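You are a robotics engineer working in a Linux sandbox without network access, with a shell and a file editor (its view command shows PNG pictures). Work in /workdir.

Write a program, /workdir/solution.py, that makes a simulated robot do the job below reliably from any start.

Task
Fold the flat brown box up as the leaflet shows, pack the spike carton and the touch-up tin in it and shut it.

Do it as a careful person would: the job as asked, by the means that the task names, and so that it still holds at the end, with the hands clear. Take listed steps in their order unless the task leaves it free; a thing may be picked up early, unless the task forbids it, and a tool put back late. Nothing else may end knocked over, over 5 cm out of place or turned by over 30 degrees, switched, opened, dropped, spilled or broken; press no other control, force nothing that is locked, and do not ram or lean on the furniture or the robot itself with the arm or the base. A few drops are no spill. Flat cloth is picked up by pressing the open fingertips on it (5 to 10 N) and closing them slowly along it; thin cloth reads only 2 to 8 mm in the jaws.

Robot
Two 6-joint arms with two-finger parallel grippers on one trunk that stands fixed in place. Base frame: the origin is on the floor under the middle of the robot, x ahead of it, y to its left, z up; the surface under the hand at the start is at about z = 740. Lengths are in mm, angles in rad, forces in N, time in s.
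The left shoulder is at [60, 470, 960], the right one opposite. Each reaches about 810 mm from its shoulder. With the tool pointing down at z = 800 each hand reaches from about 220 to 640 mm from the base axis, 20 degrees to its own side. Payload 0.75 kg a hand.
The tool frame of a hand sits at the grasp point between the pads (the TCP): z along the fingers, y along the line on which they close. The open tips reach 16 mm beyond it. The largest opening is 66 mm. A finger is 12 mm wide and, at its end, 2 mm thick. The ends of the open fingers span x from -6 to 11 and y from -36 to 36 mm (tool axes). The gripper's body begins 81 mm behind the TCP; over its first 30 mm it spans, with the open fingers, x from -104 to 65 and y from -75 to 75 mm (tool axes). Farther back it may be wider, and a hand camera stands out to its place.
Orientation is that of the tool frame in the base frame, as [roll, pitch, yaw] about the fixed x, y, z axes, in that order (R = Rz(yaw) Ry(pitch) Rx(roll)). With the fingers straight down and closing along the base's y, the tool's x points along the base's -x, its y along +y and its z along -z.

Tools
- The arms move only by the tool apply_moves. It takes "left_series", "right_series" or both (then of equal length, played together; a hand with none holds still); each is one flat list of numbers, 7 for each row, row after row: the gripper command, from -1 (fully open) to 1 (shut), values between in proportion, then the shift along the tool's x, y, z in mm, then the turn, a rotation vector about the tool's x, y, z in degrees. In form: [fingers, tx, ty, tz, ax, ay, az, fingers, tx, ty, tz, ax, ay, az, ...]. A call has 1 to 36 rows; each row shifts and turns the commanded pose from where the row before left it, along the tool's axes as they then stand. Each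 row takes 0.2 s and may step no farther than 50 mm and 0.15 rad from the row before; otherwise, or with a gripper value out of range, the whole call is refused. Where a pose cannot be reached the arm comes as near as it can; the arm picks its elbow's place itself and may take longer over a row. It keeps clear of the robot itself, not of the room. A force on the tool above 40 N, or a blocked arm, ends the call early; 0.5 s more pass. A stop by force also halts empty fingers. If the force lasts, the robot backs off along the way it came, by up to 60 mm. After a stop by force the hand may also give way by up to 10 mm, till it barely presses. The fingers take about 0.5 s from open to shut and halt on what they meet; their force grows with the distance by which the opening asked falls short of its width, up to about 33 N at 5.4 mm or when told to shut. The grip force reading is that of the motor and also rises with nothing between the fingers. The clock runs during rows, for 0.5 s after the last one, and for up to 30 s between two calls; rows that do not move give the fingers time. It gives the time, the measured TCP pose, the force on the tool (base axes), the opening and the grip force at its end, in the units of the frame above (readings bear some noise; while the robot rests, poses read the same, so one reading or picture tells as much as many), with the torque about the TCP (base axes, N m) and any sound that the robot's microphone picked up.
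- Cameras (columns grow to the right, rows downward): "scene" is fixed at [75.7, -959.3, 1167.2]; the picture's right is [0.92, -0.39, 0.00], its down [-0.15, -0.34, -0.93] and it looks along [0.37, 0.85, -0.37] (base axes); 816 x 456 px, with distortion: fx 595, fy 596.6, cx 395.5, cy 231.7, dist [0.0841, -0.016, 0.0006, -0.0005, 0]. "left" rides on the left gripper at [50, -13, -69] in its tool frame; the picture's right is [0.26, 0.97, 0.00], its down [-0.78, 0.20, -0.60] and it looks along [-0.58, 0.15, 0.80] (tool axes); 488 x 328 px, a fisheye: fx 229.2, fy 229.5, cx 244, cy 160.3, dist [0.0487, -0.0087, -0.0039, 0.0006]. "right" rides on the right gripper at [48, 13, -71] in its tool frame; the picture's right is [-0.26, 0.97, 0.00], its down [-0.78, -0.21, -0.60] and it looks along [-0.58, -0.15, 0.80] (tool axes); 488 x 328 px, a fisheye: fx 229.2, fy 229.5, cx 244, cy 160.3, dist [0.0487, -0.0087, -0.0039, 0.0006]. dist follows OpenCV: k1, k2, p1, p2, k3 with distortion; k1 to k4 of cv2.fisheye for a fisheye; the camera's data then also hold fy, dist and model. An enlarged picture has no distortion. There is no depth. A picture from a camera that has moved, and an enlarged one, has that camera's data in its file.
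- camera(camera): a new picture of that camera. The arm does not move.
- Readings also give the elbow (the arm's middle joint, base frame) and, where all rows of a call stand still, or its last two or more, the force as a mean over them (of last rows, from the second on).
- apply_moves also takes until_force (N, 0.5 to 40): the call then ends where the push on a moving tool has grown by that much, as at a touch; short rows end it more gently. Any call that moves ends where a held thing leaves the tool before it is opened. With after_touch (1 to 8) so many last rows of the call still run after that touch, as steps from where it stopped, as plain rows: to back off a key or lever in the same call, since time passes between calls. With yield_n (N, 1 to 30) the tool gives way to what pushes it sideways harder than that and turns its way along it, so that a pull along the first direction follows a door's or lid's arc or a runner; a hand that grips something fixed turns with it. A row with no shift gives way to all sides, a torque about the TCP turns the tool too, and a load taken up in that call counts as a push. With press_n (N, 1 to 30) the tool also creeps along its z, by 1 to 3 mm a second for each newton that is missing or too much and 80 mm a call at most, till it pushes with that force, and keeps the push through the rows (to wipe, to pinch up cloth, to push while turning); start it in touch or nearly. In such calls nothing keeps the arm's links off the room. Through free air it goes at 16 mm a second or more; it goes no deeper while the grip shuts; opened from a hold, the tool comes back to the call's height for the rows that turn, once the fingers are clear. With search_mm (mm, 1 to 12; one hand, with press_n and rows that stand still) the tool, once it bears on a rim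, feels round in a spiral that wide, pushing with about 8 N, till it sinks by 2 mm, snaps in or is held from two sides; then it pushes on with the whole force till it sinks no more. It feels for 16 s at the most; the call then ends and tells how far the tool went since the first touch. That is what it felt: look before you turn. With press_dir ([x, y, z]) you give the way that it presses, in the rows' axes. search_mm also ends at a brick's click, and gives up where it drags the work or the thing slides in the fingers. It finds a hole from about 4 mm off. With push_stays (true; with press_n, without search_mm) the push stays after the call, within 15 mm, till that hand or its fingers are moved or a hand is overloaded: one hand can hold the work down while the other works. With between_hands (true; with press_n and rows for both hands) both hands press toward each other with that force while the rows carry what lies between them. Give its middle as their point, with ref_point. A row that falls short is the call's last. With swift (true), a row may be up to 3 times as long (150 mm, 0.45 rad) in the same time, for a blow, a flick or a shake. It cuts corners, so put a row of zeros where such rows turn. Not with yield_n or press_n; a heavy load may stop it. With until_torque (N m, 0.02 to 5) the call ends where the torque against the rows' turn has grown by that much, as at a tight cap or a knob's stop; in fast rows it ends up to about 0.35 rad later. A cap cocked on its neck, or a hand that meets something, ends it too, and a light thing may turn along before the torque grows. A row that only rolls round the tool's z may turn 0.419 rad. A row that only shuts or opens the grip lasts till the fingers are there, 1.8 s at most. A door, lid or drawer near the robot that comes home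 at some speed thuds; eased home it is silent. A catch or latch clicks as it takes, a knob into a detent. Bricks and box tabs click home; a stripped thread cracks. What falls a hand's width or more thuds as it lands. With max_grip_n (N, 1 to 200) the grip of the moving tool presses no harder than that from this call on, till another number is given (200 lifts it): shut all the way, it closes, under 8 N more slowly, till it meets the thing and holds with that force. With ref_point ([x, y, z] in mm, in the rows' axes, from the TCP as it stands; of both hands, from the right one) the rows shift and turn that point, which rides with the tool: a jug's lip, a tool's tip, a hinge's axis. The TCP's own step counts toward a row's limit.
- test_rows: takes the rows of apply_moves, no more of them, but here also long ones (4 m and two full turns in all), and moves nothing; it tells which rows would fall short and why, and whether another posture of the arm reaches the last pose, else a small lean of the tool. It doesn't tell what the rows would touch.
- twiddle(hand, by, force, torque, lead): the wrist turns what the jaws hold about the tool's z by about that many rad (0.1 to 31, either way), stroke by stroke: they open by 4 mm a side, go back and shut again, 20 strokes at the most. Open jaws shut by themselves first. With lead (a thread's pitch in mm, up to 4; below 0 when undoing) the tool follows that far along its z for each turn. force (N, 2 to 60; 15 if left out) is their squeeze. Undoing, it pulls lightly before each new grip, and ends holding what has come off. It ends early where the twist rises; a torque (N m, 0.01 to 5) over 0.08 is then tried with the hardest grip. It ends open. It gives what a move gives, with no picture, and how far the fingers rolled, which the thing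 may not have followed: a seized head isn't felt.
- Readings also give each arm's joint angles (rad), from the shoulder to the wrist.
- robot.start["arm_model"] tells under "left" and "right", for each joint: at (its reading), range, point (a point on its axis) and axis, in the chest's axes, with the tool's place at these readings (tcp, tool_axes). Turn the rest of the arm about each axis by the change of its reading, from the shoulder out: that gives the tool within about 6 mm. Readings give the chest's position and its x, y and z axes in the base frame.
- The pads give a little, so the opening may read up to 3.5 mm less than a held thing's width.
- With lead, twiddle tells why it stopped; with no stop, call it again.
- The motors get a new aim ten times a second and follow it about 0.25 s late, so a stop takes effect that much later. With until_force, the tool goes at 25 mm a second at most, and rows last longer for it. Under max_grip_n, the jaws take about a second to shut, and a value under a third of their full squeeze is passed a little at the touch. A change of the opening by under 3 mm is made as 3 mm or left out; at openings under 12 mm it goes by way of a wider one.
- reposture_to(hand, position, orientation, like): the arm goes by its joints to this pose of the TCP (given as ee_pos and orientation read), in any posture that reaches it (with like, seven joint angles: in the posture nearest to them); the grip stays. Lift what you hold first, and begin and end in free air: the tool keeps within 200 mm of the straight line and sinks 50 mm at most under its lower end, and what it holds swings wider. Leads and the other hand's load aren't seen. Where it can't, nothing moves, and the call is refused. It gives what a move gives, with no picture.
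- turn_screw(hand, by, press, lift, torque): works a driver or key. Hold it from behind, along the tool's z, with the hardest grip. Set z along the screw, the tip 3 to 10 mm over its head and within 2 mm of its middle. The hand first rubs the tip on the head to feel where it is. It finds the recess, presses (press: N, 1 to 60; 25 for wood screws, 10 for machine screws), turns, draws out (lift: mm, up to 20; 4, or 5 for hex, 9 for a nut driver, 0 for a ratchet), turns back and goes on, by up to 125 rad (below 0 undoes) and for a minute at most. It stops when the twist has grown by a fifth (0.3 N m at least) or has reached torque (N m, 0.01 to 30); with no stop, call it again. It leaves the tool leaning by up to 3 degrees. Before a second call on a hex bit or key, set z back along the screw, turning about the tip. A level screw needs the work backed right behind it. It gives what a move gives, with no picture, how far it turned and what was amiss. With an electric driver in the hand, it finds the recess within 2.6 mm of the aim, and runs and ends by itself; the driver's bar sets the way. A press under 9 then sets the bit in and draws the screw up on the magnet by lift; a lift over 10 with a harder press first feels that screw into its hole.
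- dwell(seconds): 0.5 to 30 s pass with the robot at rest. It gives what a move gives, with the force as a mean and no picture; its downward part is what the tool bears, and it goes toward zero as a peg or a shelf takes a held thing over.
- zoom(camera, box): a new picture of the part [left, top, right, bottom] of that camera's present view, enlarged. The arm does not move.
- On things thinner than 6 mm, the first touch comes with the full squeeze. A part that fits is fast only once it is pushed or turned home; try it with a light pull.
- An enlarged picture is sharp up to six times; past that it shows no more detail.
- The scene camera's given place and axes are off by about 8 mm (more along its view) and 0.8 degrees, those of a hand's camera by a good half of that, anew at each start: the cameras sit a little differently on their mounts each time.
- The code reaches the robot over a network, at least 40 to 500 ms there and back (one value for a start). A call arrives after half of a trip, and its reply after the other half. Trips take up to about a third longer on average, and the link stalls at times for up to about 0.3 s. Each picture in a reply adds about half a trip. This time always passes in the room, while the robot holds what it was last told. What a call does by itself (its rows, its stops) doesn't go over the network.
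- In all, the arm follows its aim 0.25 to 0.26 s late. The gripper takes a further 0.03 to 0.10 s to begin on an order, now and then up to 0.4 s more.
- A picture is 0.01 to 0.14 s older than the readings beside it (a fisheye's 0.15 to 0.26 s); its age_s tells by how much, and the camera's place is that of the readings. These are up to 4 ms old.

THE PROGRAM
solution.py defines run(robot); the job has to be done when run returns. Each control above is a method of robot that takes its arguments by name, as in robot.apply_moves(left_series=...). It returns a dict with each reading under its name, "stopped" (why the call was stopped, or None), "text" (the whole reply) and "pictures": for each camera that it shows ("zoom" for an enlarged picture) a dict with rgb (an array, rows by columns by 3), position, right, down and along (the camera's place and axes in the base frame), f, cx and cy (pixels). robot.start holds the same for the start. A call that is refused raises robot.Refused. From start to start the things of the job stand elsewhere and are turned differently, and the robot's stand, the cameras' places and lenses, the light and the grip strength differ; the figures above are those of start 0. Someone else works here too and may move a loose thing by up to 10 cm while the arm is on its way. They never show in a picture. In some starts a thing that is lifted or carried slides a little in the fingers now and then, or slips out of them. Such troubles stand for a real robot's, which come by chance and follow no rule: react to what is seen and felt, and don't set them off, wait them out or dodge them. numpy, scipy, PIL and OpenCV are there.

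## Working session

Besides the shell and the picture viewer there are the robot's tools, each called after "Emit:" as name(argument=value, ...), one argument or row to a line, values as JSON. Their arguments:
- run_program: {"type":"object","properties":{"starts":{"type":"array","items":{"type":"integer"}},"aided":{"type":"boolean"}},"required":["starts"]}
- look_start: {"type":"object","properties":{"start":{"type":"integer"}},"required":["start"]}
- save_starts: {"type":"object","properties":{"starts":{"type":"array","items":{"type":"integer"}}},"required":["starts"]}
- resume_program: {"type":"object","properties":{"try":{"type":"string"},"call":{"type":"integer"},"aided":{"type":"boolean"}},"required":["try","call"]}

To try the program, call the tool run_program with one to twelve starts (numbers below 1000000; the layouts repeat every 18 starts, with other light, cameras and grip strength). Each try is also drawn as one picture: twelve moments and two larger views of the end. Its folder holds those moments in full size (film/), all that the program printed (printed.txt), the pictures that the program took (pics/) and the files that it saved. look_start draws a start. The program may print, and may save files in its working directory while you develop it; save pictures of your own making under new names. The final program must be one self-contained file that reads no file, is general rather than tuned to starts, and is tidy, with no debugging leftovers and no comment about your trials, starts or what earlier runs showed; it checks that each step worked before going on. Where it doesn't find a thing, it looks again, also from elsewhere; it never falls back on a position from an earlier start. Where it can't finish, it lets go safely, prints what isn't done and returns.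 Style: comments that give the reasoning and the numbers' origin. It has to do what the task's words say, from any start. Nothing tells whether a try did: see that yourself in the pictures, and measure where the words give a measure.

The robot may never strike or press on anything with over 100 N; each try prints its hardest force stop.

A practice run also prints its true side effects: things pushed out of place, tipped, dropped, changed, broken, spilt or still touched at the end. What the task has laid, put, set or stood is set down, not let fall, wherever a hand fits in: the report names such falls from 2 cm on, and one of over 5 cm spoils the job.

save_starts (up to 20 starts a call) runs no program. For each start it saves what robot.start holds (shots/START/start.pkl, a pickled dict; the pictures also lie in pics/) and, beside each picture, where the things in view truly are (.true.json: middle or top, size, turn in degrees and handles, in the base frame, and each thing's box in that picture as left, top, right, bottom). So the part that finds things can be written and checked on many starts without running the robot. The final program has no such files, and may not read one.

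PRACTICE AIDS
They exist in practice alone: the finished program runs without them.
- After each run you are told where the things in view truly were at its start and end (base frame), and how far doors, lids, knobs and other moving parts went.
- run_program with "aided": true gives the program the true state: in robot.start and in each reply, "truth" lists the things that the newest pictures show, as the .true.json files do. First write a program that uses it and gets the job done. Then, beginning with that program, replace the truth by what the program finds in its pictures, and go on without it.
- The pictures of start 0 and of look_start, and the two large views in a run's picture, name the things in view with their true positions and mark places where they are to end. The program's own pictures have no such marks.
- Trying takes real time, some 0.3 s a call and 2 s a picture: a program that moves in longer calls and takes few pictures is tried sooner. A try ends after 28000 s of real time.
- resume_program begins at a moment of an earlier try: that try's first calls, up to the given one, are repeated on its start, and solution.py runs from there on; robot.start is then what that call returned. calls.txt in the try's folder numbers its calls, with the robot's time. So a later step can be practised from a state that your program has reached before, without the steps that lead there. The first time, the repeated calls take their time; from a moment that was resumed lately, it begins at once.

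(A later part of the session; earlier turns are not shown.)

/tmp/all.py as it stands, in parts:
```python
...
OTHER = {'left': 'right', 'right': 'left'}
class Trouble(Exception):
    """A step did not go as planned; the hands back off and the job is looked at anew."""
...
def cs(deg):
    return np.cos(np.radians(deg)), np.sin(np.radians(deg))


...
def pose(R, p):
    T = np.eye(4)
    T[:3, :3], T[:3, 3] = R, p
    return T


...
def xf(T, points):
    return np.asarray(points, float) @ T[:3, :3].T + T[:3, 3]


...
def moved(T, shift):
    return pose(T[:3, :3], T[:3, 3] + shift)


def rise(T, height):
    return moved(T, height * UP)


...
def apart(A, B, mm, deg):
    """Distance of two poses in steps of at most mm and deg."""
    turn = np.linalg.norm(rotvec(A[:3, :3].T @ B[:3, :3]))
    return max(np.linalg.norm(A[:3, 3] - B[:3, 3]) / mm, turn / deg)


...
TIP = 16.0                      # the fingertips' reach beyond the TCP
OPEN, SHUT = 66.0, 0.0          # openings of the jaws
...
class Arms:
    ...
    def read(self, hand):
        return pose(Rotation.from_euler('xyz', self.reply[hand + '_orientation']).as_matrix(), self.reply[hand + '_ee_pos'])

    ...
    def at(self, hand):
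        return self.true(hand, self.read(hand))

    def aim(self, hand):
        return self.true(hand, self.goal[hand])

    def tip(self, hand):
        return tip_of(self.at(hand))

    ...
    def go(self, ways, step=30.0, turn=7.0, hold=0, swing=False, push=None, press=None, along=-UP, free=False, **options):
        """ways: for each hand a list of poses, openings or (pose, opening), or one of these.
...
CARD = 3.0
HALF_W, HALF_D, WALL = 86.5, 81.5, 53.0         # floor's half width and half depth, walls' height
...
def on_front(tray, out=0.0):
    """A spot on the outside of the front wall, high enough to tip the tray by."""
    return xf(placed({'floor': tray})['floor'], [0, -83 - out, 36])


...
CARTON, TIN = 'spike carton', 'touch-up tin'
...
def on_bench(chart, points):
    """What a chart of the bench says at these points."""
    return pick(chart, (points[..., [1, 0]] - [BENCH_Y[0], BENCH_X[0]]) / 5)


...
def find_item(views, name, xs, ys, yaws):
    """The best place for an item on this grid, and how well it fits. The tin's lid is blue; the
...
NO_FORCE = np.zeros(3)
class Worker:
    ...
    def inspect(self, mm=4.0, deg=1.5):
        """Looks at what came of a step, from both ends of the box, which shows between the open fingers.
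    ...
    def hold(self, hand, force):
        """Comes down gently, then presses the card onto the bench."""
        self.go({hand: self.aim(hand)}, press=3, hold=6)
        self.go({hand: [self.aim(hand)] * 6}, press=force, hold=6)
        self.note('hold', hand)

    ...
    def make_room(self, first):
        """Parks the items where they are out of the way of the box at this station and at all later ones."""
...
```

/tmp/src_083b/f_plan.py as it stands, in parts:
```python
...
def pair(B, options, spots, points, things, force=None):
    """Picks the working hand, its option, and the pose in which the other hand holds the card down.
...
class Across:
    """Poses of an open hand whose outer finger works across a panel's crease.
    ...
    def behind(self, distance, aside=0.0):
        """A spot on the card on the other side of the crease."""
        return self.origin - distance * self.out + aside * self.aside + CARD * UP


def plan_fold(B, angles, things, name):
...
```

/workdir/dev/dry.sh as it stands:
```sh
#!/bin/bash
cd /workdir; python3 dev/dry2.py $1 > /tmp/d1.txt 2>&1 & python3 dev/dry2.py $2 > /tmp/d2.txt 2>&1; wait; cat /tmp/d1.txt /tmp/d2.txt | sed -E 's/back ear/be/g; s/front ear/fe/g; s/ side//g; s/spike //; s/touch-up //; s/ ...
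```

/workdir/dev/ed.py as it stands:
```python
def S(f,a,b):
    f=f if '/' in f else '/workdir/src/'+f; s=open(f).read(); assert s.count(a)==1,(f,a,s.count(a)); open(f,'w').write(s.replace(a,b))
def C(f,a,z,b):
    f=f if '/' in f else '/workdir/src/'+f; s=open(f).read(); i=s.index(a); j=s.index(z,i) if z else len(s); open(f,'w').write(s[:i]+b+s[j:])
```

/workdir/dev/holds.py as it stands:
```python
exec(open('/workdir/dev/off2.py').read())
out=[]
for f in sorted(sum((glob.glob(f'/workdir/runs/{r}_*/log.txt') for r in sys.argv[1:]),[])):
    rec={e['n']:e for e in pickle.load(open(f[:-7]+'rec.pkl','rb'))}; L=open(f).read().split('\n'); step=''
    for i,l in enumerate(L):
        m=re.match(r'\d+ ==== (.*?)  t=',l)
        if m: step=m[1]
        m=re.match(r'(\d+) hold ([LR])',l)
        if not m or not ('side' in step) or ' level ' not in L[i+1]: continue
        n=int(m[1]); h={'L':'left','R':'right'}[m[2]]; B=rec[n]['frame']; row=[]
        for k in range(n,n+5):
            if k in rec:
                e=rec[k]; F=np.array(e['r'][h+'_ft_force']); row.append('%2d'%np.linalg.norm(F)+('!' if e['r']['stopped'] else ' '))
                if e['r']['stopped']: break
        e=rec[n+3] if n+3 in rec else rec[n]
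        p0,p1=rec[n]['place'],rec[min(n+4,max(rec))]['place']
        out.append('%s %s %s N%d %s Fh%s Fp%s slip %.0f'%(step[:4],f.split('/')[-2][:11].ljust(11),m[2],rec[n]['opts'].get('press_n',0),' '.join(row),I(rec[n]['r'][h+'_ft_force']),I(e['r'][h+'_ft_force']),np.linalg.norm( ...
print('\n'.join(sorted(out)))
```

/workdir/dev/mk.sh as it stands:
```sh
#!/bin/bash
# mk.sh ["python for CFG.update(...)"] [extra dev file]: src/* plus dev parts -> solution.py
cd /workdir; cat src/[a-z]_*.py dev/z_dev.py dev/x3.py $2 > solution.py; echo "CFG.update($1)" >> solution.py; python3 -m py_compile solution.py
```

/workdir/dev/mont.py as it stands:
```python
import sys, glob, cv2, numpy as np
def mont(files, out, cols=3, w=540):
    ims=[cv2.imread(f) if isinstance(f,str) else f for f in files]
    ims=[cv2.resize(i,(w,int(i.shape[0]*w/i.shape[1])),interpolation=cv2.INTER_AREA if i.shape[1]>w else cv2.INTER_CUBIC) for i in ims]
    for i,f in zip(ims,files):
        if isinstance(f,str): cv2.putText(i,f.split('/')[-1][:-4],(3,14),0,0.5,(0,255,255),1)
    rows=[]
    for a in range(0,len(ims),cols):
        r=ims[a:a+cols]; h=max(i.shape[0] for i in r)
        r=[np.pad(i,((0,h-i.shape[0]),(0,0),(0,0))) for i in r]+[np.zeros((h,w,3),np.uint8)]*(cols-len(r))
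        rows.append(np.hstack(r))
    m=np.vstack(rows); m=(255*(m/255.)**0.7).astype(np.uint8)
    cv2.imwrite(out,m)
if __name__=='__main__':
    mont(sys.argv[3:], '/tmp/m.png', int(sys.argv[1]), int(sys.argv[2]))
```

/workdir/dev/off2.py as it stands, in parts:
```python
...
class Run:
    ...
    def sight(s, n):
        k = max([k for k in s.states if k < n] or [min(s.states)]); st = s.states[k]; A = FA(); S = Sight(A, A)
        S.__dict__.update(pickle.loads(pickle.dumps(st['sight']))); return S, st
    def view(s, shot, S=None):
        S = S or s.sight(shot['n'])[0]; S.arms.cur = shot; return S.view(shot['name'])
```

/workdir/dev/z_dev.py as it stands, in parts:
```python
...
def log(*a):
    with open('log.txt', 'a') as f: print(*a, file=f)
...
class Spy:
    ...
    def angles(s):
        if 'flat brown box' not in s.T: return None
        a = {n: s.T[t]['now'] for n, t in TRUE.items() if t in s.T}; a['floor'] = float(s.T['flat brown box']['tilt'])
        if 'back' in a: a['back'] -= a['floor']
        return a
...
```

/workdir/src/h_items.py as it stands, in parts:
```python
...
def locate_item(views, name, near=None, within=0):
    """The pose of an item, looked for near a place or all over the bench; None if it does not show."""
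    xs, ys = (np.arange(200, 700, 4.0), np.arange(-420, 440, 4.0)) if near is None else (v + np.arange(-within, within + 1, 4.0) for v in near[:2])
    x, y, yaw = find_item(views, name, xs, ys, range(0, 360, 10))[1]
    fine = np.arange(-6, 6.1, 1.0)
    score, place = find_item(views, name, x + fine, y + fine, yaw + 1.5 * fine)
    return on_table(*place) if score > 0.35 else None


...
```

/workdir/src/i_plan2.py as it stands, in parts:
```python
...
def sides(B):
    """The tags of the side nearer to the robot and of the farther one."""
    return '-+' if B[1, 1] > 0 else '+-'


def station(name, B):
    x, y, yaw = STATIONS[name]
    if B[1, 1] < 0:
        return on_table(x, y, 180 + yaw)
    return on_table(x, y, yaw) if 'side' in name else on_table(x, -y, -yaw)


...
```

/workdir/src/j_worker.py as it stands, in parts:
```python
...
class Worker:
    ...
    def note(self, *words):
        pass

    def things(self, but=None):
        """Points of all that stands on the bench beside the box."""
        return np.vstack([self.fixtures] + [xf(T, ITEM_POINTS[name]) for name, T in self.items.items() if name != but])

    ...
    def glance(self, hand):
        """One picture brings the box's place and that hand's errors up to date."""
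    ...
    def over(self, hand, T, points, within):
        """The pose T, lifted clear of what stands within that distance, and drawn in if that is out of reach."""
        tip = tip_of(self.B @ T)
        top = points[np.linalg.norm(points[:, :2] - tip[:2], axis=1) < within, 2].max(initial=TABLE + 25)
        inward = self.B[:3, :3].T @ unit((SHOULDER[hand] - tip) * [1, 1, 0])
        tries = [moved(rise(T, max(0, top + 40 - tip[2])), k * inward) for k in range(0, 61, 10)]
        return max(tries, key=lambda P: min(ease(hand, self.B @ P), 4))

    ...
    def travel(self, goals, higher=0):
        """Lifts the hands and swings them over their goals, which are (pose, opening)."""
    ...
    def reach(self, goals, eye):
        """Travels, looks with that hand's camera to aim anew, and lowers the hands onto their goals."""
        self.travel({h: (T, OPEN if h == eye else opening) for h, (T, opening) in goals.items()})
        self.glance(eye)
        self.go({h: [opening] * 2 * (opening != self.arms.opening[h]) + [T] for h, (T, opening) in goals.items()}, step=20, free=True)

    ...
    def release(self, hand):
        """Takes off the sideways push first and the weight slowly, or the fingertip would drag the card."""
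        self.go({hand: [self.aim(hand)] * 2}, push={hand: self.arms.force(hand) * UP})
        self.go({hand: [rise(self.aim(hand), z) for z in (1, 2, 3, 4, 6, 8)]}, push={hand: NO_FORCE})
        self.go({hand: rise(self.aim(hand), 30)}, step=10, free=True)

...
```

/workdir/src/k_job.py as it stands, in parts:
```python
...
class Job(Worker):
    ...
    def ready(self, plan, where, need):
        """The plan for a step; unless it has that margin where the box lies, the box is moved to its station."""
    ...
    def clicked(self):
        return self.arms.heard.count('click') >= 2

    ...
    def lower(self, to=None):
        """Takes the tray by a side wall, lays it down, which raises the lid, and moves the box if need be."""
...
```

```bash
cd /workdir; python3 - <<'P'
exec(open('/workdir/dev/ed.py').read())
# holder nearer the back crease, both hands look
S('f_plan.py',"    trays, spot = (0, 45, 90), xf(B, [0, 116, CARD])\n","    # Held too near the lid's crease, the back wall would rise with the tray.\n    trays, spot = (0, 45, 90), xf(B, [0, 104, CARD])\n")
C('j_worker.py',"    def reach(self, goals, eye):","        self.go({h: [opening] * 2",'''    def reach(self, goals, *eyes):
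        """Travels, looks with these hands' cameras to aim anew, and lowers the hands onto their goals."""
        self.travel({h: (T, OPEN if h in eyes else opening) for h, (T, opening) in goals.items()})
        for hand in eyes:
            self.glance(hand)
''')
S('k_job.py',"""other: (rise(holder, 22), SHUT)}, hand)
        self.expected, self.pressed = {'floor': 36, 'back': 0}, False""","""other: (rise(holder, 22), SHUT)}, hand, other)
        self.expected, self.pressed = {'floor': 36, 'back': 0, 'lid': 0, 'front': 90}, False""")
# fold: bench under the edge is part of the margin; hand clear before the holder lets go
S('f_plan.py',"def plan_fold(B, angles, things, name):","def plan_fold(B, angles, things, name, bench):")
S('f_plan.py',"    return pair(B, options, spots, points, things, 15 * at.out)\n","""    m, how = pair(B, options, spots, points, things, 15 * at.out)
    # The fingertip starts from the bench beyond the panel's edge.
    return min(m, on_bench(bench, xf(B, Across(name, 0, 0, 1).behind(-65)))), how
""")
C('k_job.py',"        borne = on_bench(","        other, out, r =","""        hand, at, holder = self.ready(partial(plan_fold, name=name, bench=self.bench), where, 12 if 'side' in name else 6)
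""")
S('k_job.py',"""        self.go({hand: [at(26, r + 4), at(36, r + 4), at(36, 75)]}, step=10, free=True)
""","""        # Once let go, a box that lies on its lid may rock back onto its floor and lift the lid 150 mm.
        self.go({hand: [at(26, r + 4), at(36, r + 4), at(36, 75)]}, step=10, free=True)
        if not ears:
            self.go({hand: self.over(hand, at(36, 170)[0], self.things(), 90)}, step=20)
""")
S('i_plan2.py',"""    tipped = angles['floor'] > 10
    ys = [140, 170, 230, 270] + ([] if tipped else [-30, 20, 110] + [-170, -110] * (angles['front'] < 5))
""","""    tipped = angles['floor'] > 10
    ys = [230] if tipped else [-30, 20, 110, 140, 170, 230, 270] + [-170, -110] * (angles['front'] < 5)
""")
S('i_plan2.py',"99 * (span < (125 if tipped else 190))","99 * (span < 190)")
S('i_plan2.py',"Two hands steer it; where only one reaches, that drags it 100 mm of the way.","Two hands steer it; where only one reaches or has room, that drags it 100 mm of the way.")
S('i_plan2.py',"sorted(choices, key=lambda entry: entry[0])[:30]:\n","sorted(choices, key=lambda entry: entry[0])[:30]:\n") 
S('k_job.py',"        yield 'lid up', lambda: a['floor'] < 8, lambda: self.lower(station('shut', self.B))\n","""        yield 'lid up', lambda: a['floor'] < 8 and apart(self.B, home, 40, 10) < 1, partial(self.lower, home)
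        yield 'front wall again', lambda: a['front'] > 75, self.front
""")
S('k_job.py',"        near, far = sides(self.B)\n        for tag","        (near, far), home = sides(self.B), station('shut', self.B)\n        for tag")
S('k_job.py',"        self.expected = {'floor': 0, 'back': self.angles['back'] + 0.9 * tray}","        self.expected = {'floor': 0, 'back': self.angles['back'] + 0.9 * tray, 'front': self.angles['front']}")
S('k_job.py',"""        for tag, where in (near, 'near side'), (far, 'far side'):
            yield where, lambda: a['side' + tag] > 90.5 - 1.5 * self.tried, partial(self.fold, 'side' + tag, where, 15, ((12, 4), (18, 32)))""",
"""        # Near its shoulder the arm is stiffer, and needs less force asked of it.
        for tag, where, force in (near, 'near side', 13), (far, 'far side', 15):
            yield where, lambda: a['side' + tag] > 90.5 - 1.5 * self.tried, partial(self.fold, 'side' + tag, where, force, ((12, 4), (18, 32)))""")
S('k_job.py',"lambda: a['flap'] > 50,","lambda: a['flap'] > 50 - 10 * self.tried,")
S('j_worker.py',"fit.share < 0.72 or","fit.share < 0.72 - 0.04 * self.tried or")
S('k_job.py',"""            self.note('press', hand)
        self.release(hand)
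        self.pressed = True""","""            self.note('press', hand)
            if self.tip(hand)[2] < WALL - 15:
                raise Trouble('the front wall gave way')
        self.release(hand)
        self.pressed = True""")
S('k_job.py',"""        hand, at, holder = self.ready(plan_front, 'ears', 6)
        other, out = OTHER[hand], at.out
""","""        hand, at, holder = self.ready(plan_front, 'ears', 6)
        other, out, self.arms.heard = OTHER[hand], at.out, ''
""")
S('k_job.py',"""        hand, at = self.ready(plan_lock, 'ears' if self.angles['back'] < 10 else 'shut', 6)
""","""        hand, at = self.ready(plan_lock, 'ears' if self.angles['back'] < 10 else 'shut', 6)
""")
S('dev/dry2.py',"    def clicked(s): return True\n","    def clicked(s): return True\n")
P
grep -n "def ready" -A16 src/k_job.py; sed -n '/def plan_slide/,/return best/p' src/i_plan2.py | tail -26; time dev/dry.sh 8,13 1,17
```

```text
36:    def ready(self, plan, where, need):
37-        """The plan for a step; unless it has that margin where the box lies, the box is moved to its station."""
38-        self.make_room(where)
39-        for slides in range(6):
40-            m, how = plan(self.B, self.angles, self.things())
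41-            to = station(where, self.B)
42-            if m >= need and apart(self.B, to, 200, 20) < 1 or apart(self.B, to, 8, 2.5) < 1 or slides == 5:
43-                break
44-            self.slide(to) if self.angles['back'] < 10 else self.lower(to)
45-        self.note('plan', m, how)
46-        if not how:
47-            raise Trouble('out of reach')
48-        return how
49-
50-    def feel_bench(self, hand, at, out, tilt):
51-        """Sets the outer fingertip on the bench and takes the height from that."""
52-        self.go({hand: self.aim(hand)}, press=4, hold=12)
        points = [np.vstack([xf(P, card(angles)), things]) for P in places]
        tips = np.array([xf(P, spots) for P in places])
        # Best are spots on the middle line, near the shoulder and 150 mm or more from the point that the box
        # turns about, or the other fingertip has to overcome the friction of both. All need the bench under them.
        radius = np.linalg.norm(tips[2] - tips[0], axis=1) / np.radians(abs(place_of(inv(B) @ end)[2]) + 1e-3)
        cost = {h: np.maximum(np.linalg.norm(tips - SHOULDER[h], axis=-1).max(0) - 580, 0) / 8 + abs(spots[:, 0]) / 20
                + np.maximum(150 - radius, 0) / 12 + 99 * (on_bench(bench, tips).min(0) < 12) for h in HANDS}
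        if count == 2:
            span = (spots[:, None, 1] - spots[None, :, 1]) * np.sign(B[1, 1])
            both = np.add.outer(*cost.values()) + abs(span - 290) / 60 + 99 * (span < 190)
            choices = [(both[i, j], {'left': i, 'right': j}) for i, j in np.ndindex(both.shape)]
        else:
            choices = [(cost[h][i], {h: i}) for h in HANDS for i in range(len(spots))]
        for price, choice in sorted(choices, key=lambda entry: entry[0])[:30]:
            m, balls, found = 20.0, None, {}
            for hand, i in choice.items():
                k, R = poker(hand, tips[:, i], points, balls, best[0] + price) if m - price > best[0] else (m, None)
                if R is None:
                    break
                m, found[hand] = min(m, k), (spots[i], R)
                balls = [body(hand, pose(R, tip - TIP * R[:, 2]), SHUT) for tip in tips[:, i]]
            else:
                best = max(best, (m - price, (found, end)), key=lambda entry: entry[0])
        if best[1]:
            break
    return best
The box is packed and shut. 8|near: park ton 4 carry1l(595,120,90) park tin 7 carry12r(220,-335,180) slide5 17|far: slide20 13|be-: 9|be+: slide20 29|fe-: 18|fe+: 18|prise: 35|front wall: 14|tabs: 30|back wall: slide18 20|wing-: 8|wing+: 8|flap: slide20(1) 8|lid up:|tabs again: 34|carton: -0 carry-0l(426,-3,90)|tin: -0 carry-0r(365,-3,150)|lid shut: 32 n413 cpu19
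The box is packed and shut. 13|near: park ton 15 carry21l(575,140,0) park tin 2 carry15l(595,60,-30) slide20(1) slide6 17|far: slide20 13|be+: 20|be-: 23|fe+: 9|fe-: slide19 18|prise: 35|front wall: 14|tabs: 30|back wall: slide20 20|wing+: 8|wing-: 11|flap: 22|lid up:|tabs again: 34|carton: 11 carry11l(374,3,-90)|tin: 11 carry11l(435,3,180)|lid shut: 32 n413 cpu13
The box is packed and shut. 1|near: park ton 14 carry21l(620,200,-180) park tin 3 carry19r(255,-320,150) slide16 17|far: slide20 13|be-: 9|be+: slide20 29|fe-: 18|fe+: 18|prise: 35|front wall: 14|tabs: 30|back wall: slide18 20|wing-: 8|wing+: 11|flap: 8|lid up:|tabs again: 34|carton: 11 carry11l(426,-3,90)|tin: 19 carry19r(365,-3,150)|lid shut: 32 n402 cpu19
The box is packed and shut. 17|near: park ton 9 carry4l(575,135,0) park tin 14 carry21l(240,130,30) slide-5 11|far: slide20 13|be+: 20|be-: 23|fe+: 9|fe-: slide19 18|prise: 35|front wall: 14|tabs: 30|back wall: slide20 20|wing+: 0|wing-: 11|flap: 22|lid up:|tabs again: 34|carton: 10 carry10l(374,3,-90)|tin: 15 carry15l(435,3,150)|lid shut: 32 n402 cpu19
real	0m38.773s
user	1m11.219s
sys	0m0.288s
```

```bash
cd /workdir; dev/mk.sh "resume=('085_start35',493),first='lid up'"
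```

```text
(no output)
```

Emit:
resume_program(
  try="085_start35",
  call=493,
  aided=true,
)

```text
start 35: the program ran to its end; ended at 1859 s after 337 calls; force stops 2, the hardest at 56 N; side effects: none; picture: runs/086_start35/film.png
truly, at the start (base frame, mm): flat brown box middle [482.0, -186.0, 742.0], turned 169.0 degrees; spike carton middle [564.0, 74.0, 750.0], turned 19.0 degrees; flat brown box inside top [481.0, -188.0, 743.0], turned 169.0 degrees; touch-up tin middle [375.0, 83.0, 750.0], turned 42.0 degrees; flat brown box back wall middle [461.0, -292.0, 742.0], turned to -0.1 degrees (shut 90.0, open 0.0); flat brown box lid middle [442.0, -393.0, 741.0], turned to 0.1 degrees (shut 90.0, open 0.0); flat brown box right lid wing middle [340.0, -377.0, 741.0], turned to -0.0 degrees (shut 90.0, open 0.0); flat brown box right back ear middle [350.0, -270.0, 742.0], turned to -0.0 degrees (shut 90.0, open 0.0); flat brown box left lid wing middle [542.0, -416.0, 741.0], turned to -0.0 degrees (shut 90.0, open 0.0); flat brown box left back ear middle [572.0, -313.0, 742.0], turned to -0.0 degrees (shut 90.0, open 0.0); flat brown box lid flap middle [423.0, -490.0, 741.0], turned to -0.0 degrees (shut 90.0, open 0.0); flat brown box right side middle [371.0, -165.0, 742.0], turned to -0.0 degrees (shut 90.0, open 0.0); flat brown box left side middle [593.0, -208.0, 742.0], turned to -0.0 degrees (shut 90.0, open 0.0); blue spike middle [551.0, -605.0, 785.0], turned -90.0 degrees; flat brown box front wall middle [502.0, -80.0, 742.0], turned to 0.0 degrees (shut 90.0, open 0.0); blue spike middle [601.0, -605.0, 785.0], turned -90.0 degrees
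truly, at the end (base frame, mm): flat brown box middle [410.0, 33.0, 741.0], turned -179.0 degrees; spike carton middle [249.0, 78.0, 750.0], turned -92.0 degrees; flat brown box inside top [410.0, 32.0, 743.0], turned -179.0 degrees; touch-up tin middle [383.0, 22.0, 769.0], turned 73.0 degrees; flat brown box lid flap middle [417.0, -265.0, 772.0], turned to 54.1 degrees (shut 90.0, open 0.0); flat brown box right lid wing middle [336.0, -181.0, 768.0], turned to 99.8 degrees (shut 90.0, open 0.0); flat brown box lid middle [415.0, -178.0, 748.0], turned to 3.3 degrees (shut 90.0, open 0.0); flat brown box left lid wing middle [493.0, -178.0, 768.0], turned to 100.2 degrees (shut 90.0, open 0.0); flat brown box wall top middle [408.0, 112.0, 795.0], turned to 89.3 degrees (shut 90.0, open 0.0); flat brown box front wall middle [408.0, 115.0, 768.0], turned to 89.5 degrees (shut 90.0, open 0.0); flat brown box right front ear middle [351.0, 111.0, 768.0], turned to 89.6 degrees (shut 90.0, open 0.0); flat brown box inner wall middle [408.0, 108.0, 768.0], turned to 89.9 degrees (shut 90.0, open 0.0); flat brown box right back ear middle [353.0, -57.0, 768.0], turned to 68.8 degrees (shut 90.0, open 0.0); flat brown box back wall middle [412.0, -75.0, 742.0], turned to 0.9 degrees (shut 90.0, open 0.0); flat brown box left back ear middle [470.0, -49.0, 768.0], turned to 79.4 degrees (shut 90.0, open 0.0); flat brown box right side middle [323.0, 32.0, 768.0], turned to 89.2 degrees (shut 90.0, open 0.0)
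truly, parts that move: flat brown box back wall turns from 90 (shut) to 0 (open) degrees: -0.1 at the start, -1.6 to 78.3 on the way, 0.9 at the end; flat brown box lid turns from 90 (shut) to 0 (open) degrees: 0.1 at the start, -0.5 to 30.3 on the way, 3.3 at the end; flat brown box right lid wing turns from 90 (shut) to 0 (open) degrees: -0 at the start, -0 to 172 on the way, 99.8 at the end; flat brown box right back ear turns from 90 (shut) to 0 (open) degrees: -0 at the start, -77 to 141.3 on the way, 68.8 at the end; flat brown box left lid wing turns from 90 (shut) to 0 (open) degrees: -0 at the start, -0 to 172 on the way, 100.2 at the end; flat brown box left back ear turns from 90 (shut) to 0 (open) degrees: -0 at the start, -78.8 to 138.2 on the way, 79.4 at the end; flat brown box lid flap turns from 90 (shut) to 0 (open) degrees: -0 at the start, -0 to 107.7 on the way, 54.1 at the end; flat brown box right side turns from 90 (shut) to 0 (open) degrees: -0 at the start, -0 to 160.6 on the way, 89.2 at the end
```

```bash
cd /workdir; cut -c1-210 runs/086_start35/log.txt | grep -vE " item " | head -120
```

```text
493 ==== lid up  t=1158 real=0
495 look left 1.00/131 err(1,-4,1) d(0,0,0) FW+35 WT+40 IW+38 L-4 fe++5 be++16 fe-+7 | FW=49 WT=48 IW=52 BW=14 L=4 LF=61 S+=87 S-=85 fe+=85 fe-=83 be+=69 be-=80 W+=100 W-=100 box(399,182,178) ton(572,156,750,-1
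498 grip L(85,-32,34)(0,-2,-1) w2 f(0,-1,3) | BW=9 S+=89
505 look all 0.91/548 err(2,-4,0) d(-10,-3,1) [T=0 FW=50 BW=11] WT+40 IW+38 L-5 be++16 fe-+7 | fe+=87 box(408,22,-179)d(-15,160,3)

505 ==== front wall again  t=1182 real=27
505 plan m=13 left along(0,-82) side20 flip1 | 
507 look left 0.72/43 err(2,-4,0) d(0,0,0) WT+40 IW+38 L-5 be++16 fe-+7 | HEARD 
510 hold R(1,22,6)(1,3,0) w0 f(0,0,24) | box(409,24,-179)d(-1,-2,0)
511 back L(-7,-153,51)(0,-1,0) w50 f(4,-2,3) | 
512 . L(-4,-87,49)(3,5,-1) w50 f(5,-4,3) | FW=59 WT=54 IW=57 fe-=88
513 . L(-5,-77,47)(2,3,-3) w50 f(5,-6,1) | FW=72
514 . L(-7,-68,47)(0,3,-4) w50 f(6,-7,4) | FW=86 fe+=89 fe-=89
515 . L(-5,-67,38)(1,0,-7) w50 f(4,-6,2) | FW=82 IW=61
516 . L(-2,-64,31)(3,0,-7) w50 f(7,-5,3) | WT=58 IW=68 S-=88
517 . L(-2,-66,22)(2,-1,-8) w43 f(7,-6,2) | FW=86 WT=66 IW=73
518 . L(-1,-68,11)(1,-2,-8) w35 f(7,-7,3) | WT=70 IW=80
519 . L(-2,-71,6)(0,-2,-4) w33 f(8,-9,7) | FW=88 WT=72 IW=82
520 . L(-3,-74,6)(-1,-2,-3) w26 f(-7,5,5) | WT=76 IW=87
521 pinch L(-3,-81,6)(-1,3,-6) w8 f(-11,13,-7) | FW=90 WT=71 IW=109
522 eased L(-3,-81,6)(-1,3,-6) w9 f(-9,12,-7) | 
523 drag L(-3,-81,6)(-1,2,0) w9 f(2,1,11) | WT=73 IW=107
524 drag L(-3,-81,5)(-1,2,0) w9 f(0,5,19) | WT=76 IW=105
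526 open L(-8,-85,6)(-6,-2,0) w39 f(-4,3,3) | IW=102
534 look all 0.95/705 err(2,-4,0) d(-1,-3,0) [FW=88 WT=88 IW=90 fe+=82 fe-=81] WT+11 IW-12 BW+4 L-5 fe+-7 be++16 W++4 fe--9 | WT=78

534 ==== tabs again  t=1256 real=87
534 plan m=35 left | 
536 look left 1.00/58 err(2,-5,0) d(0,0,0) WT+11 IW-12 L-5 fe+-7 be++16 W++4 fe--9 | 
538 press L(1,-62,50)(2,-2,0) w0 f(-1,0,6) | WT=81 IW=98 HEARD click, click
539 press L(2,-62,50)(2,-2,0) w0 f(0,2,9) | 
540 press L(2,-63,50)(2,-3,0) w0 f(0,2,15) | WT=83 IW=96
541 press L(2,-64,49)(2,-4,0) w0 f(-3,2,21) | WT=87 IW=92
549 look all 0.96/657 err(2,-5,0) d(1,-2,0) [] L-5 be++16 W++4 | WT=89 IW=90 box(408,27,-179)d(1,-3,0)

549 ==== spike carton  t=1300 real=114
549 plan m=8 left | 
549 carry spike carton 7.7 L(-4,-159,164)(-2,3,4) w66 f(-2,1,-3) (385,10,-89) | 
555 carry spike carton 12.0 L(-168,-113,99)(0,-1,4) w66 f(0,1,-3) (437,10,-89) | 
570 felt L(-166,-122,4)(1,0,0) w66 f(5,-4,11) | 
572 grip L(-166,-122,4)(0,1,-1) w49 f(-1,1,3) | ton(572,153,750,-11,0)
575 down L(-24,11,7)(2,-3,0) w49 f(4,-4,6) | ton(433,19,754,-90,2)

578 ==== touch-up tin  t=1357 real=143
578 plan m=5 left | 
578 carry touch-up tin 4.8 L(-25,13,85)(2,0,-2) w60 f(-1,1,-3) (376,10,0) | 
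591 felt L(176,-115,10)(-1,3,0) w66 f(0,1,2) | 
593 grip L(174,-116,10)(-2,2,-1) w52 f(0,-1,1) | tin(230,140,751,0,0)
596 down L(35,11,12)(0,-1,0) w52 f(-5,8,4) | tin(371,16,753,0,0)

599 ==== lid shut  t=1399 real=169
599 plan m=32 right | 
602 look left 1.00/102 err(2,-5,0) d(0,0,0) BW+4 L-5 be++16 W++4 | 
603 trouble stopped in row 8 (right hand): the force on the tool passed its limit at 46 N (the readings are from after the stop); the commanded pose is now the measured one | L=0 LF=64 box(408,34,-179)d(0,-7,0)
618 items (435,19,-92) (373,19,0) | BW=1 L=3 LF=61
618 look survey 1.00/1717 err(2,-4,0) d(0,-8,1) [BW=4] be++15 | 
622 look all 0.95/652 err(3,-5,0) d(0,1,0) [BW=4] be++16 W++4 | 

622 ==== lid shut  t=1445 real=206
622 park spike carton 17.9 -91.2 | 
622 carry spike carton 5.5 R(8,168,155)(6,3,-5) w66 f(5,6,-2) (270,50,-90) | 
635 felt R(-24,5,6)(2,2,0) w66 f(-4,-4,7) | tin(374,23,770,0,67)
637 grip R(-22,5,6)(4,2,-1) w49 f(-1,-1,1) | ton(429,26,753,-90,0) tin(378,23,770,0,75)
640 down R(141,-23,4)(1,3,0) w49 f(2,7,11) | ton(265,51,750,-90,1) tin(381,22,769,0,82)
643 park touch-up tin 17.8 -90.0 | 
643 carry touch-up tin 19.3 L(36,-304,190)(0,-2,0) w66 f(-1,1,-1) (535,135,30) | 
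648 carry touch-up tin 9.3 L(35,9,94)(-2,-1,-1) w66 f(4,-7,-1) (535,135,30) | 
651 trouble the touch-up tin is not where it was | 
666 items (268,48,-87) None | 
666 look survey 0.99/1412 err(3,-5,0) d(-3,0,0) [] L-4 be++15 | 
670 look all 0.96/656 err(3,-5,0) d(0,0,0) [] L-4 be++15 W++4 | 

670 ==== lid shut  t=1542 real=267
670 park touch-up tin 17.0 0.0 | 
670 carry touch-up tin 11.2 R(2,162,165)(-1,-4,5) w66 f(6,6,-1) (235,-275,0) | 
673 trouble the touch-up tin is not where it was | 
688 items (267,45,-88) (282,72,0) | 
688 look survey 0.99/1756 err(3,-5,0) d(0,0,0) [] L-4 be++15 | 
692 look all 0.96/654 err(3,-5,0) d(0,0,0) [] L-4 be++15 W++4 | 

692 ==== lid shut  t=1586 real=296
692 park touch-up tin 17.0 0.9 | 
692 carry touch-up tin 8.8 L(1,-161,162)(4,3,2) w66 f(6,-4,-1) (540,135,90) | 
697 trouble the touch-up tin is not where it was | 
712 items (268,44,-88) None | 
712 look survey 1.00/1734 err(3,-4,0) d(0,-1,0) [] L-4 be++15 | 
716 look all 0.96/648 err(3,-5,0) d(0,1,0) [] L-4 be++15 W++4 | 

716 ==== lid shut  t=1632 real=326
716 park touch-up tin 17.0 0.9 | 
716 carry touch-up tin 8.3 L(-1,-168,159)(1,-4,-1) w66 f(6,-4,-1) (540,135,90) | 
720 carry touch-up tin 8.9 L(132,-45,95)(0,0,0) w66 f(4,-5,0) (540,135,30) | 
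724 trouble the touch-up tin is not where it was | 
739 items (269,48,-88) None | 
739 look survey 0.99/1399 err(3,-5,0) d(0,0,0) [] L-4 be++15 | 
743 look all 0.96/651 err(3,-5,0) d(0,0,0) [] L-4 be++15 W++4 | 

743 ==== lid shut  t=1687 real=361
743 park touch-up tin 17.0 0.0 | 
743 carry touch-up tin 11.7 R(1,163,164)(-1,-4,4) w66 f(5,6,-2) (235,-275,0) | 
747 trouble the touch-up tin is not where it was | 
762 items (267,45,-88) (282,72,0) | 
762 look survey 1.00/1732 err(3,-5,0) d(0,0,0) [] L-4 be++15 | 
766 look all 0.96/646 err(3,-5,0) d(0,0,0) [] L-4 be++15 W++4 | 

766 ==== lid shut  t=1732 real=391
766 park touch-up tin 17.0 0.9 | 
766 carry touch-up tin 8.8 L(2,-166,159)(5,-3,-1) w66 f(5,-4,0) (540,135,90) | 
770 carry touch-up tin 8.9 L(134,-45,95)(2,0,0) w66 f(4,-5,1) (540,135,180) | 
782 felt L(132,9,11)(-2,2,0) w66 f(2,-1,7) | 
784 grip L(131,9,12)(-3,3,0) w0 f(-1,1,1) | ton(251,76,750,-93,0)
784 trouble the touch-up tin is not in the jaws | 
799 items (254,74,-90) None | 
799 look survey 0.99/1726 err(3,-4,0) d(0,-1,0) [] L-4 be++14 | 
803 look all 0.95/660 err(3,-5,0) d(0,1,0) [] L-4 be++15 W++4 | 

803 ==== lid shut  t=1806 real=438
803 plan m=10 right | 
805 look left 0.96/125 err(3,-5,0) d(0,0,0) L-4 be++15 W++4 | 
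```

```bash
cd /workdir; python3 - <<'P'
exec(open('/workdir/dev/ed.py').read())
C('k_job.py',"        hand, R, holder = self.ready(plan_tip","    def lower(",'''        hand, R, holder = self.ready(plan_tip, 'lid', 6 if self.tried else 99)
        other, first = OTHER[hand], self.angles['floor'] + self.angles['back']
        at = lambda out: pose(R, on_front(first, out) - TIP * R[:, 2])
        inward = lambda tray: np.array([0, cs(tray)[0], -cs(tray)[1]])
        self.reach({hand: (at(20), SHUT), other: (rise(holder, 22), SHUT)}, hand, other)
        self.expected, self.pressed = {'floor': 36, 'back': 0, 'lid': 0, 'front': 90}, False
        self.hold(other, 18)
        self.go({hand: at(3)}, step=5, free=True)
        self.go({hand: [self.aim(hand)] * 3}, press=5, along=inward(first), hold=4)
        trays = [first] + [tray for tray in range(15, 91, 15) if tray > first + 5] + [90, 75, 60, 45]
        for start, end in zip(trays, trays[1:]):
            # The push leads the wall's normal by 12 degrees, which keeps the fingertip from sliding off.
            lead = (start + end) / 2 + 12
            self.go({hand: moved(self.aim(hand), on_front(end) - on_front(start))}, press=6 if end >= start else 3, step=5,
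                    along=inward(lead), push={hand: 1.5 * (end > start) * inward(lead - 90)}, hold=15 * (start == end))
            self.note('tray', hand)
        self.go({hand: moved(self.aim(hand), -42 * inward(45))}, push={hand: NO_FORCE}, step=8)
        self.release(other)
        self.inspect()

''')
S('k_job.py',"lambda: a['floor'] + a['back'] > 20, self.tip_tray","lambda: a['floor'] + a['back'] > 30 - 2 * self.tried, self.tip_tray")
S('k_job.py',"        self.make_room(where)\n","        if where != 'shut':\n            self.make_room(where)\n")
P
cat > /tmp/sc.py <<'P'
exec(open('/workdir/dev/off2.py').read())
def score(views,name,near=None,within=0):
    xs, ys = (np.arange(200, 700, 4.0), np.arange(-420, 440, 4.0)) if near is None else (v + np.arange(-within, within + 1, 4.0) for v in near[:2])
    x, y, yaw = find_item(views, name, xs, ys, range(0, 360, 10))[1]; fine = np.arange(-6, 6.1, 1.0)
    return find_item(views, name, x + fine, y + fine, yaw + 1.5 * fine)
for run in sys.argv[1:]:
    R=Run(run); L=open(R.dir+'/log.txt').read(); o=[]
    for n,kind,nm in re.findall(r'(?m)^(\d+) (items|item) (\S+)',L):
        n=int(n); k=min([k for k in R.states if k>=n] or [max(R.states)]); S,st=R.sight(k+1)
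        sh=[s for s in R.shots if s['n']<=n][-7 if kind=='items' else -1:]; views=[R.view(s,S) for s in sh]
        for name in (CARTON,TIN):
            if kind=='item' and not name.startswith(nm): continue
            t=sh[-1]['T'][name]; c=np.array(t['centre'][:2]); sc,p=score(views,name,None if kind=='items' else c,60)
            o.append('%s%s%.2f%s'%('S' if kind=='items' else '',name[-3:-1],sc,'' if np.hypot(*(p[:2]-c))<20 else '!'))
    print(run,*o)
P
python3 /tmp/sc.py 086_start35 085_start25 085_start26 085_start31 > /tmp/a.txt & python3 /tmp/sc.py 085_start33 084_start49 084_start43 084_start36 084_start37 084_start38 084_start40 084_start41 084_start44 > /tmp/b.txt; wait; cat /tmp/a.txt /tmp/b.txt
```

```text
086_start35 to0.82 to0.81 to0.77 to0.80 ti0.82 ti0.76 ti0.85 Sto0.79 Sti0.78 to0.73 to0.78 to0.69 ti0.08 ti0.00 Sto0.60 Sti0.33! ti0.00! Sto0.78 Sti0.37! ti0.00! Sto0.78 Sti0.30! ti0.00! ti0.00 Sto0.59 Sti0.32! ti0.00! Sto0.77 Sti0.37! ti0.00! ti0.00 ti0.00! Sto0.74 Sti0.27! Sto0.58 Sti0.23!
085_start25 Sto0.76 Sti0.82 to0.86 to0.85 to0.86 ti0.91 ti0.94 ti0.90 to0.85 to0.83 to0.75 to0.79 ti0.88 ti0.88 ti0.89
085_start26 Sto0.81 Sti0.77 to0.74 to0.78 to0.74 ti0.88 ti0.88 ti0.77 Sto0.66 Sti0.82 Sto0.73 Sti0.90 Sto0.66 Sti0.68 Sto0.71 Sti0.82 Sto0.73 Sti0.89 Sto0.67 Sti0.68 Sto0.69 Sti0.82 Sto0.75 Sti0.88
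085_start31 Sto0.81 Sti0.80 to0.72 to0.82 to0.81 ti0.89 ti0.86 ti0.85 to0.80 to0.79 to0.80 ti0.90 ti0.87 ti0.85
085_start33 Sto0.81 Sti0.79 to0.86 to0.84 to0.80 ti0.86 ti0.86 ti0.83 Sto0.65 Sti0.73 Sto0.70 Sti0.77 to0.82 to0.81 to0.82 ti0.88 ti0.84 ti0.84
084_start49 Sto0.80 Sti0.79 to0.81 to0.81 to0.78 ti0.85 ti0.16! Sto0.78 Sti0.78 ti0.85 ti0.83 ti0.79 Sto0.81 Sti0.32! to0.76 to0.83 to0.79
084_start43 Sto0.78 Sti0.82 to0.85 to0.43! Sto0.76 Sti0.80 ti0.88 ti0.81 ti0.88 Sto0.79 Sti0.82 Sto0.80 Sti0.80 Sto0.74 Sti0.70 Sto0.72 Sti0.83
084_start36 Sto0.83 Sti0.76 to0.79 to0.77 to0.81 ti0.89 ti0.82 ti0.89
084_start37 Sto0.76 Sti0.80 to0.63 to0.65 to0.63 ti0.88 ti0.88 ti0.89
084_start38 Sto0.76 Sti0.67 to0.81 to0.80 to0.78 ti0.87 ti0.84 ti0.92
084_start40 Sto0.79 Sti0.82 ti0.86 ti0.87 ti0.87 ti0.83 ti0.87 ti0.84
084_start41 Sto0.79 Sti0.92 to0.83 to0.83 to0.79
084_start44 Sto0.83 Sti0.75 to0.66 to0.69 to0.66 ti0.89 ti0.89 ti0.86
```

```bash
cd /workdir; sed -i 's/np.arange(200, 700, 4.0), np.arange(-420, 440, 4.0)/np.arange(190, 700, 4.0), np.arange(-540, 460, 4.0)/' /tmp/sc.py src/h_items.py; sed -i 's/    return on_table(\*place) if score > 0.35 else None/    return on_table(*place) if score > 0.5 else None       # a whole item scores 0.6 to 0.9, other things 0.4 at most/' src/h_items.py; python3 /tmp/sc.py 086_start35 > /tmp/a.txt & python3 /tmp/sc.py 084_start49 084_start43 085_start33 > /tmp/b.txt; wait; cat /tmp/a.txt /tmp/b.txt; dev/dry.sh 3 4; dev/mk.sh ""
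```

```text
086_start35 to0.82 to0.81 to0.77 to0.80 ti0.82 ti0.76 ti0.85 Sto0.79 Sti0.78 to0.73 to0.78 to0.69 ti0.08 ti0.00 Sto0.60 Sti0.33! ti0.00! Sto0.78 Sti0.37! ti0.00! Sto0.78 Sti0.30! ti0.00! ti0.00 Sto0.59 Sti0.32! ti0.00! Sto0.77 Sti0.37! ti0.00! ti0.00 ti0.00! Sto0.74 Sti0.27! Sto0.58 Sti0.23!
084_start49 Sto0.80 Sti0.79 to0.81 to0.81 to0.78 ti0.85 ti0.16! Sto0.78 Sti0.78 ti0.85 ti0.83 ti0.79 Sto0.81 Sti0.66 to0.76 to0.83 to0.79
084_start43 Sto0.78 Sti0.82 to0.85 to0.43! Sto0.76 Sti0.80 ti0.88 ti0.81 ti0.88 Sto0.79 Sti0.82 Sto0.80 Sti0.80 Sto0.74 Sti0.70 Sto0.72 Sti0.83
085_start33 Sto0.81 Sti0.79 to0.86 to0.84 to0.80 ti0.86 ti0.86 ti0.83 Sto0.65 Sti0.73 Sto0.70 Sti0.77 to0.82 to0.81 to0.82 ti0.88 ti0.84 ti0.84
The box is packed and shut. 3|near: park tin 20 carry24l(345,305,0) 17|far: slide19 13|be+: 20|be-: 23|fe+: 9|fe-: slide20 18|prise: 35|front wall: 14|tabs: 30|back wall: slide20 20|wing+: 8|wing-: 11|flap: 22|lid up:|tabs again: 34|carton: 12 carry12l(374,3,-90)|tin: 19 carry19l(435,3,0)|lid shut: 32 n378 cpu15
The box is packed and shut. 4|near: park tin 19 carry23l(260,330,150) slide17 17|far: slide20 13|be-: 9|be+: slide20 29|fe-: 18|fe+: 18|prise: 35|front wall: 14|tabs: 30|back wall: slide20 20|wing-: 8|wing+: 11|flap: 22|lid up:|tabs again: 34|carton: 6 carry6l(426,-3,90)|tin: 15 carry15l(365,-3,30)|lid shut: 32 n389 cpu18
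```

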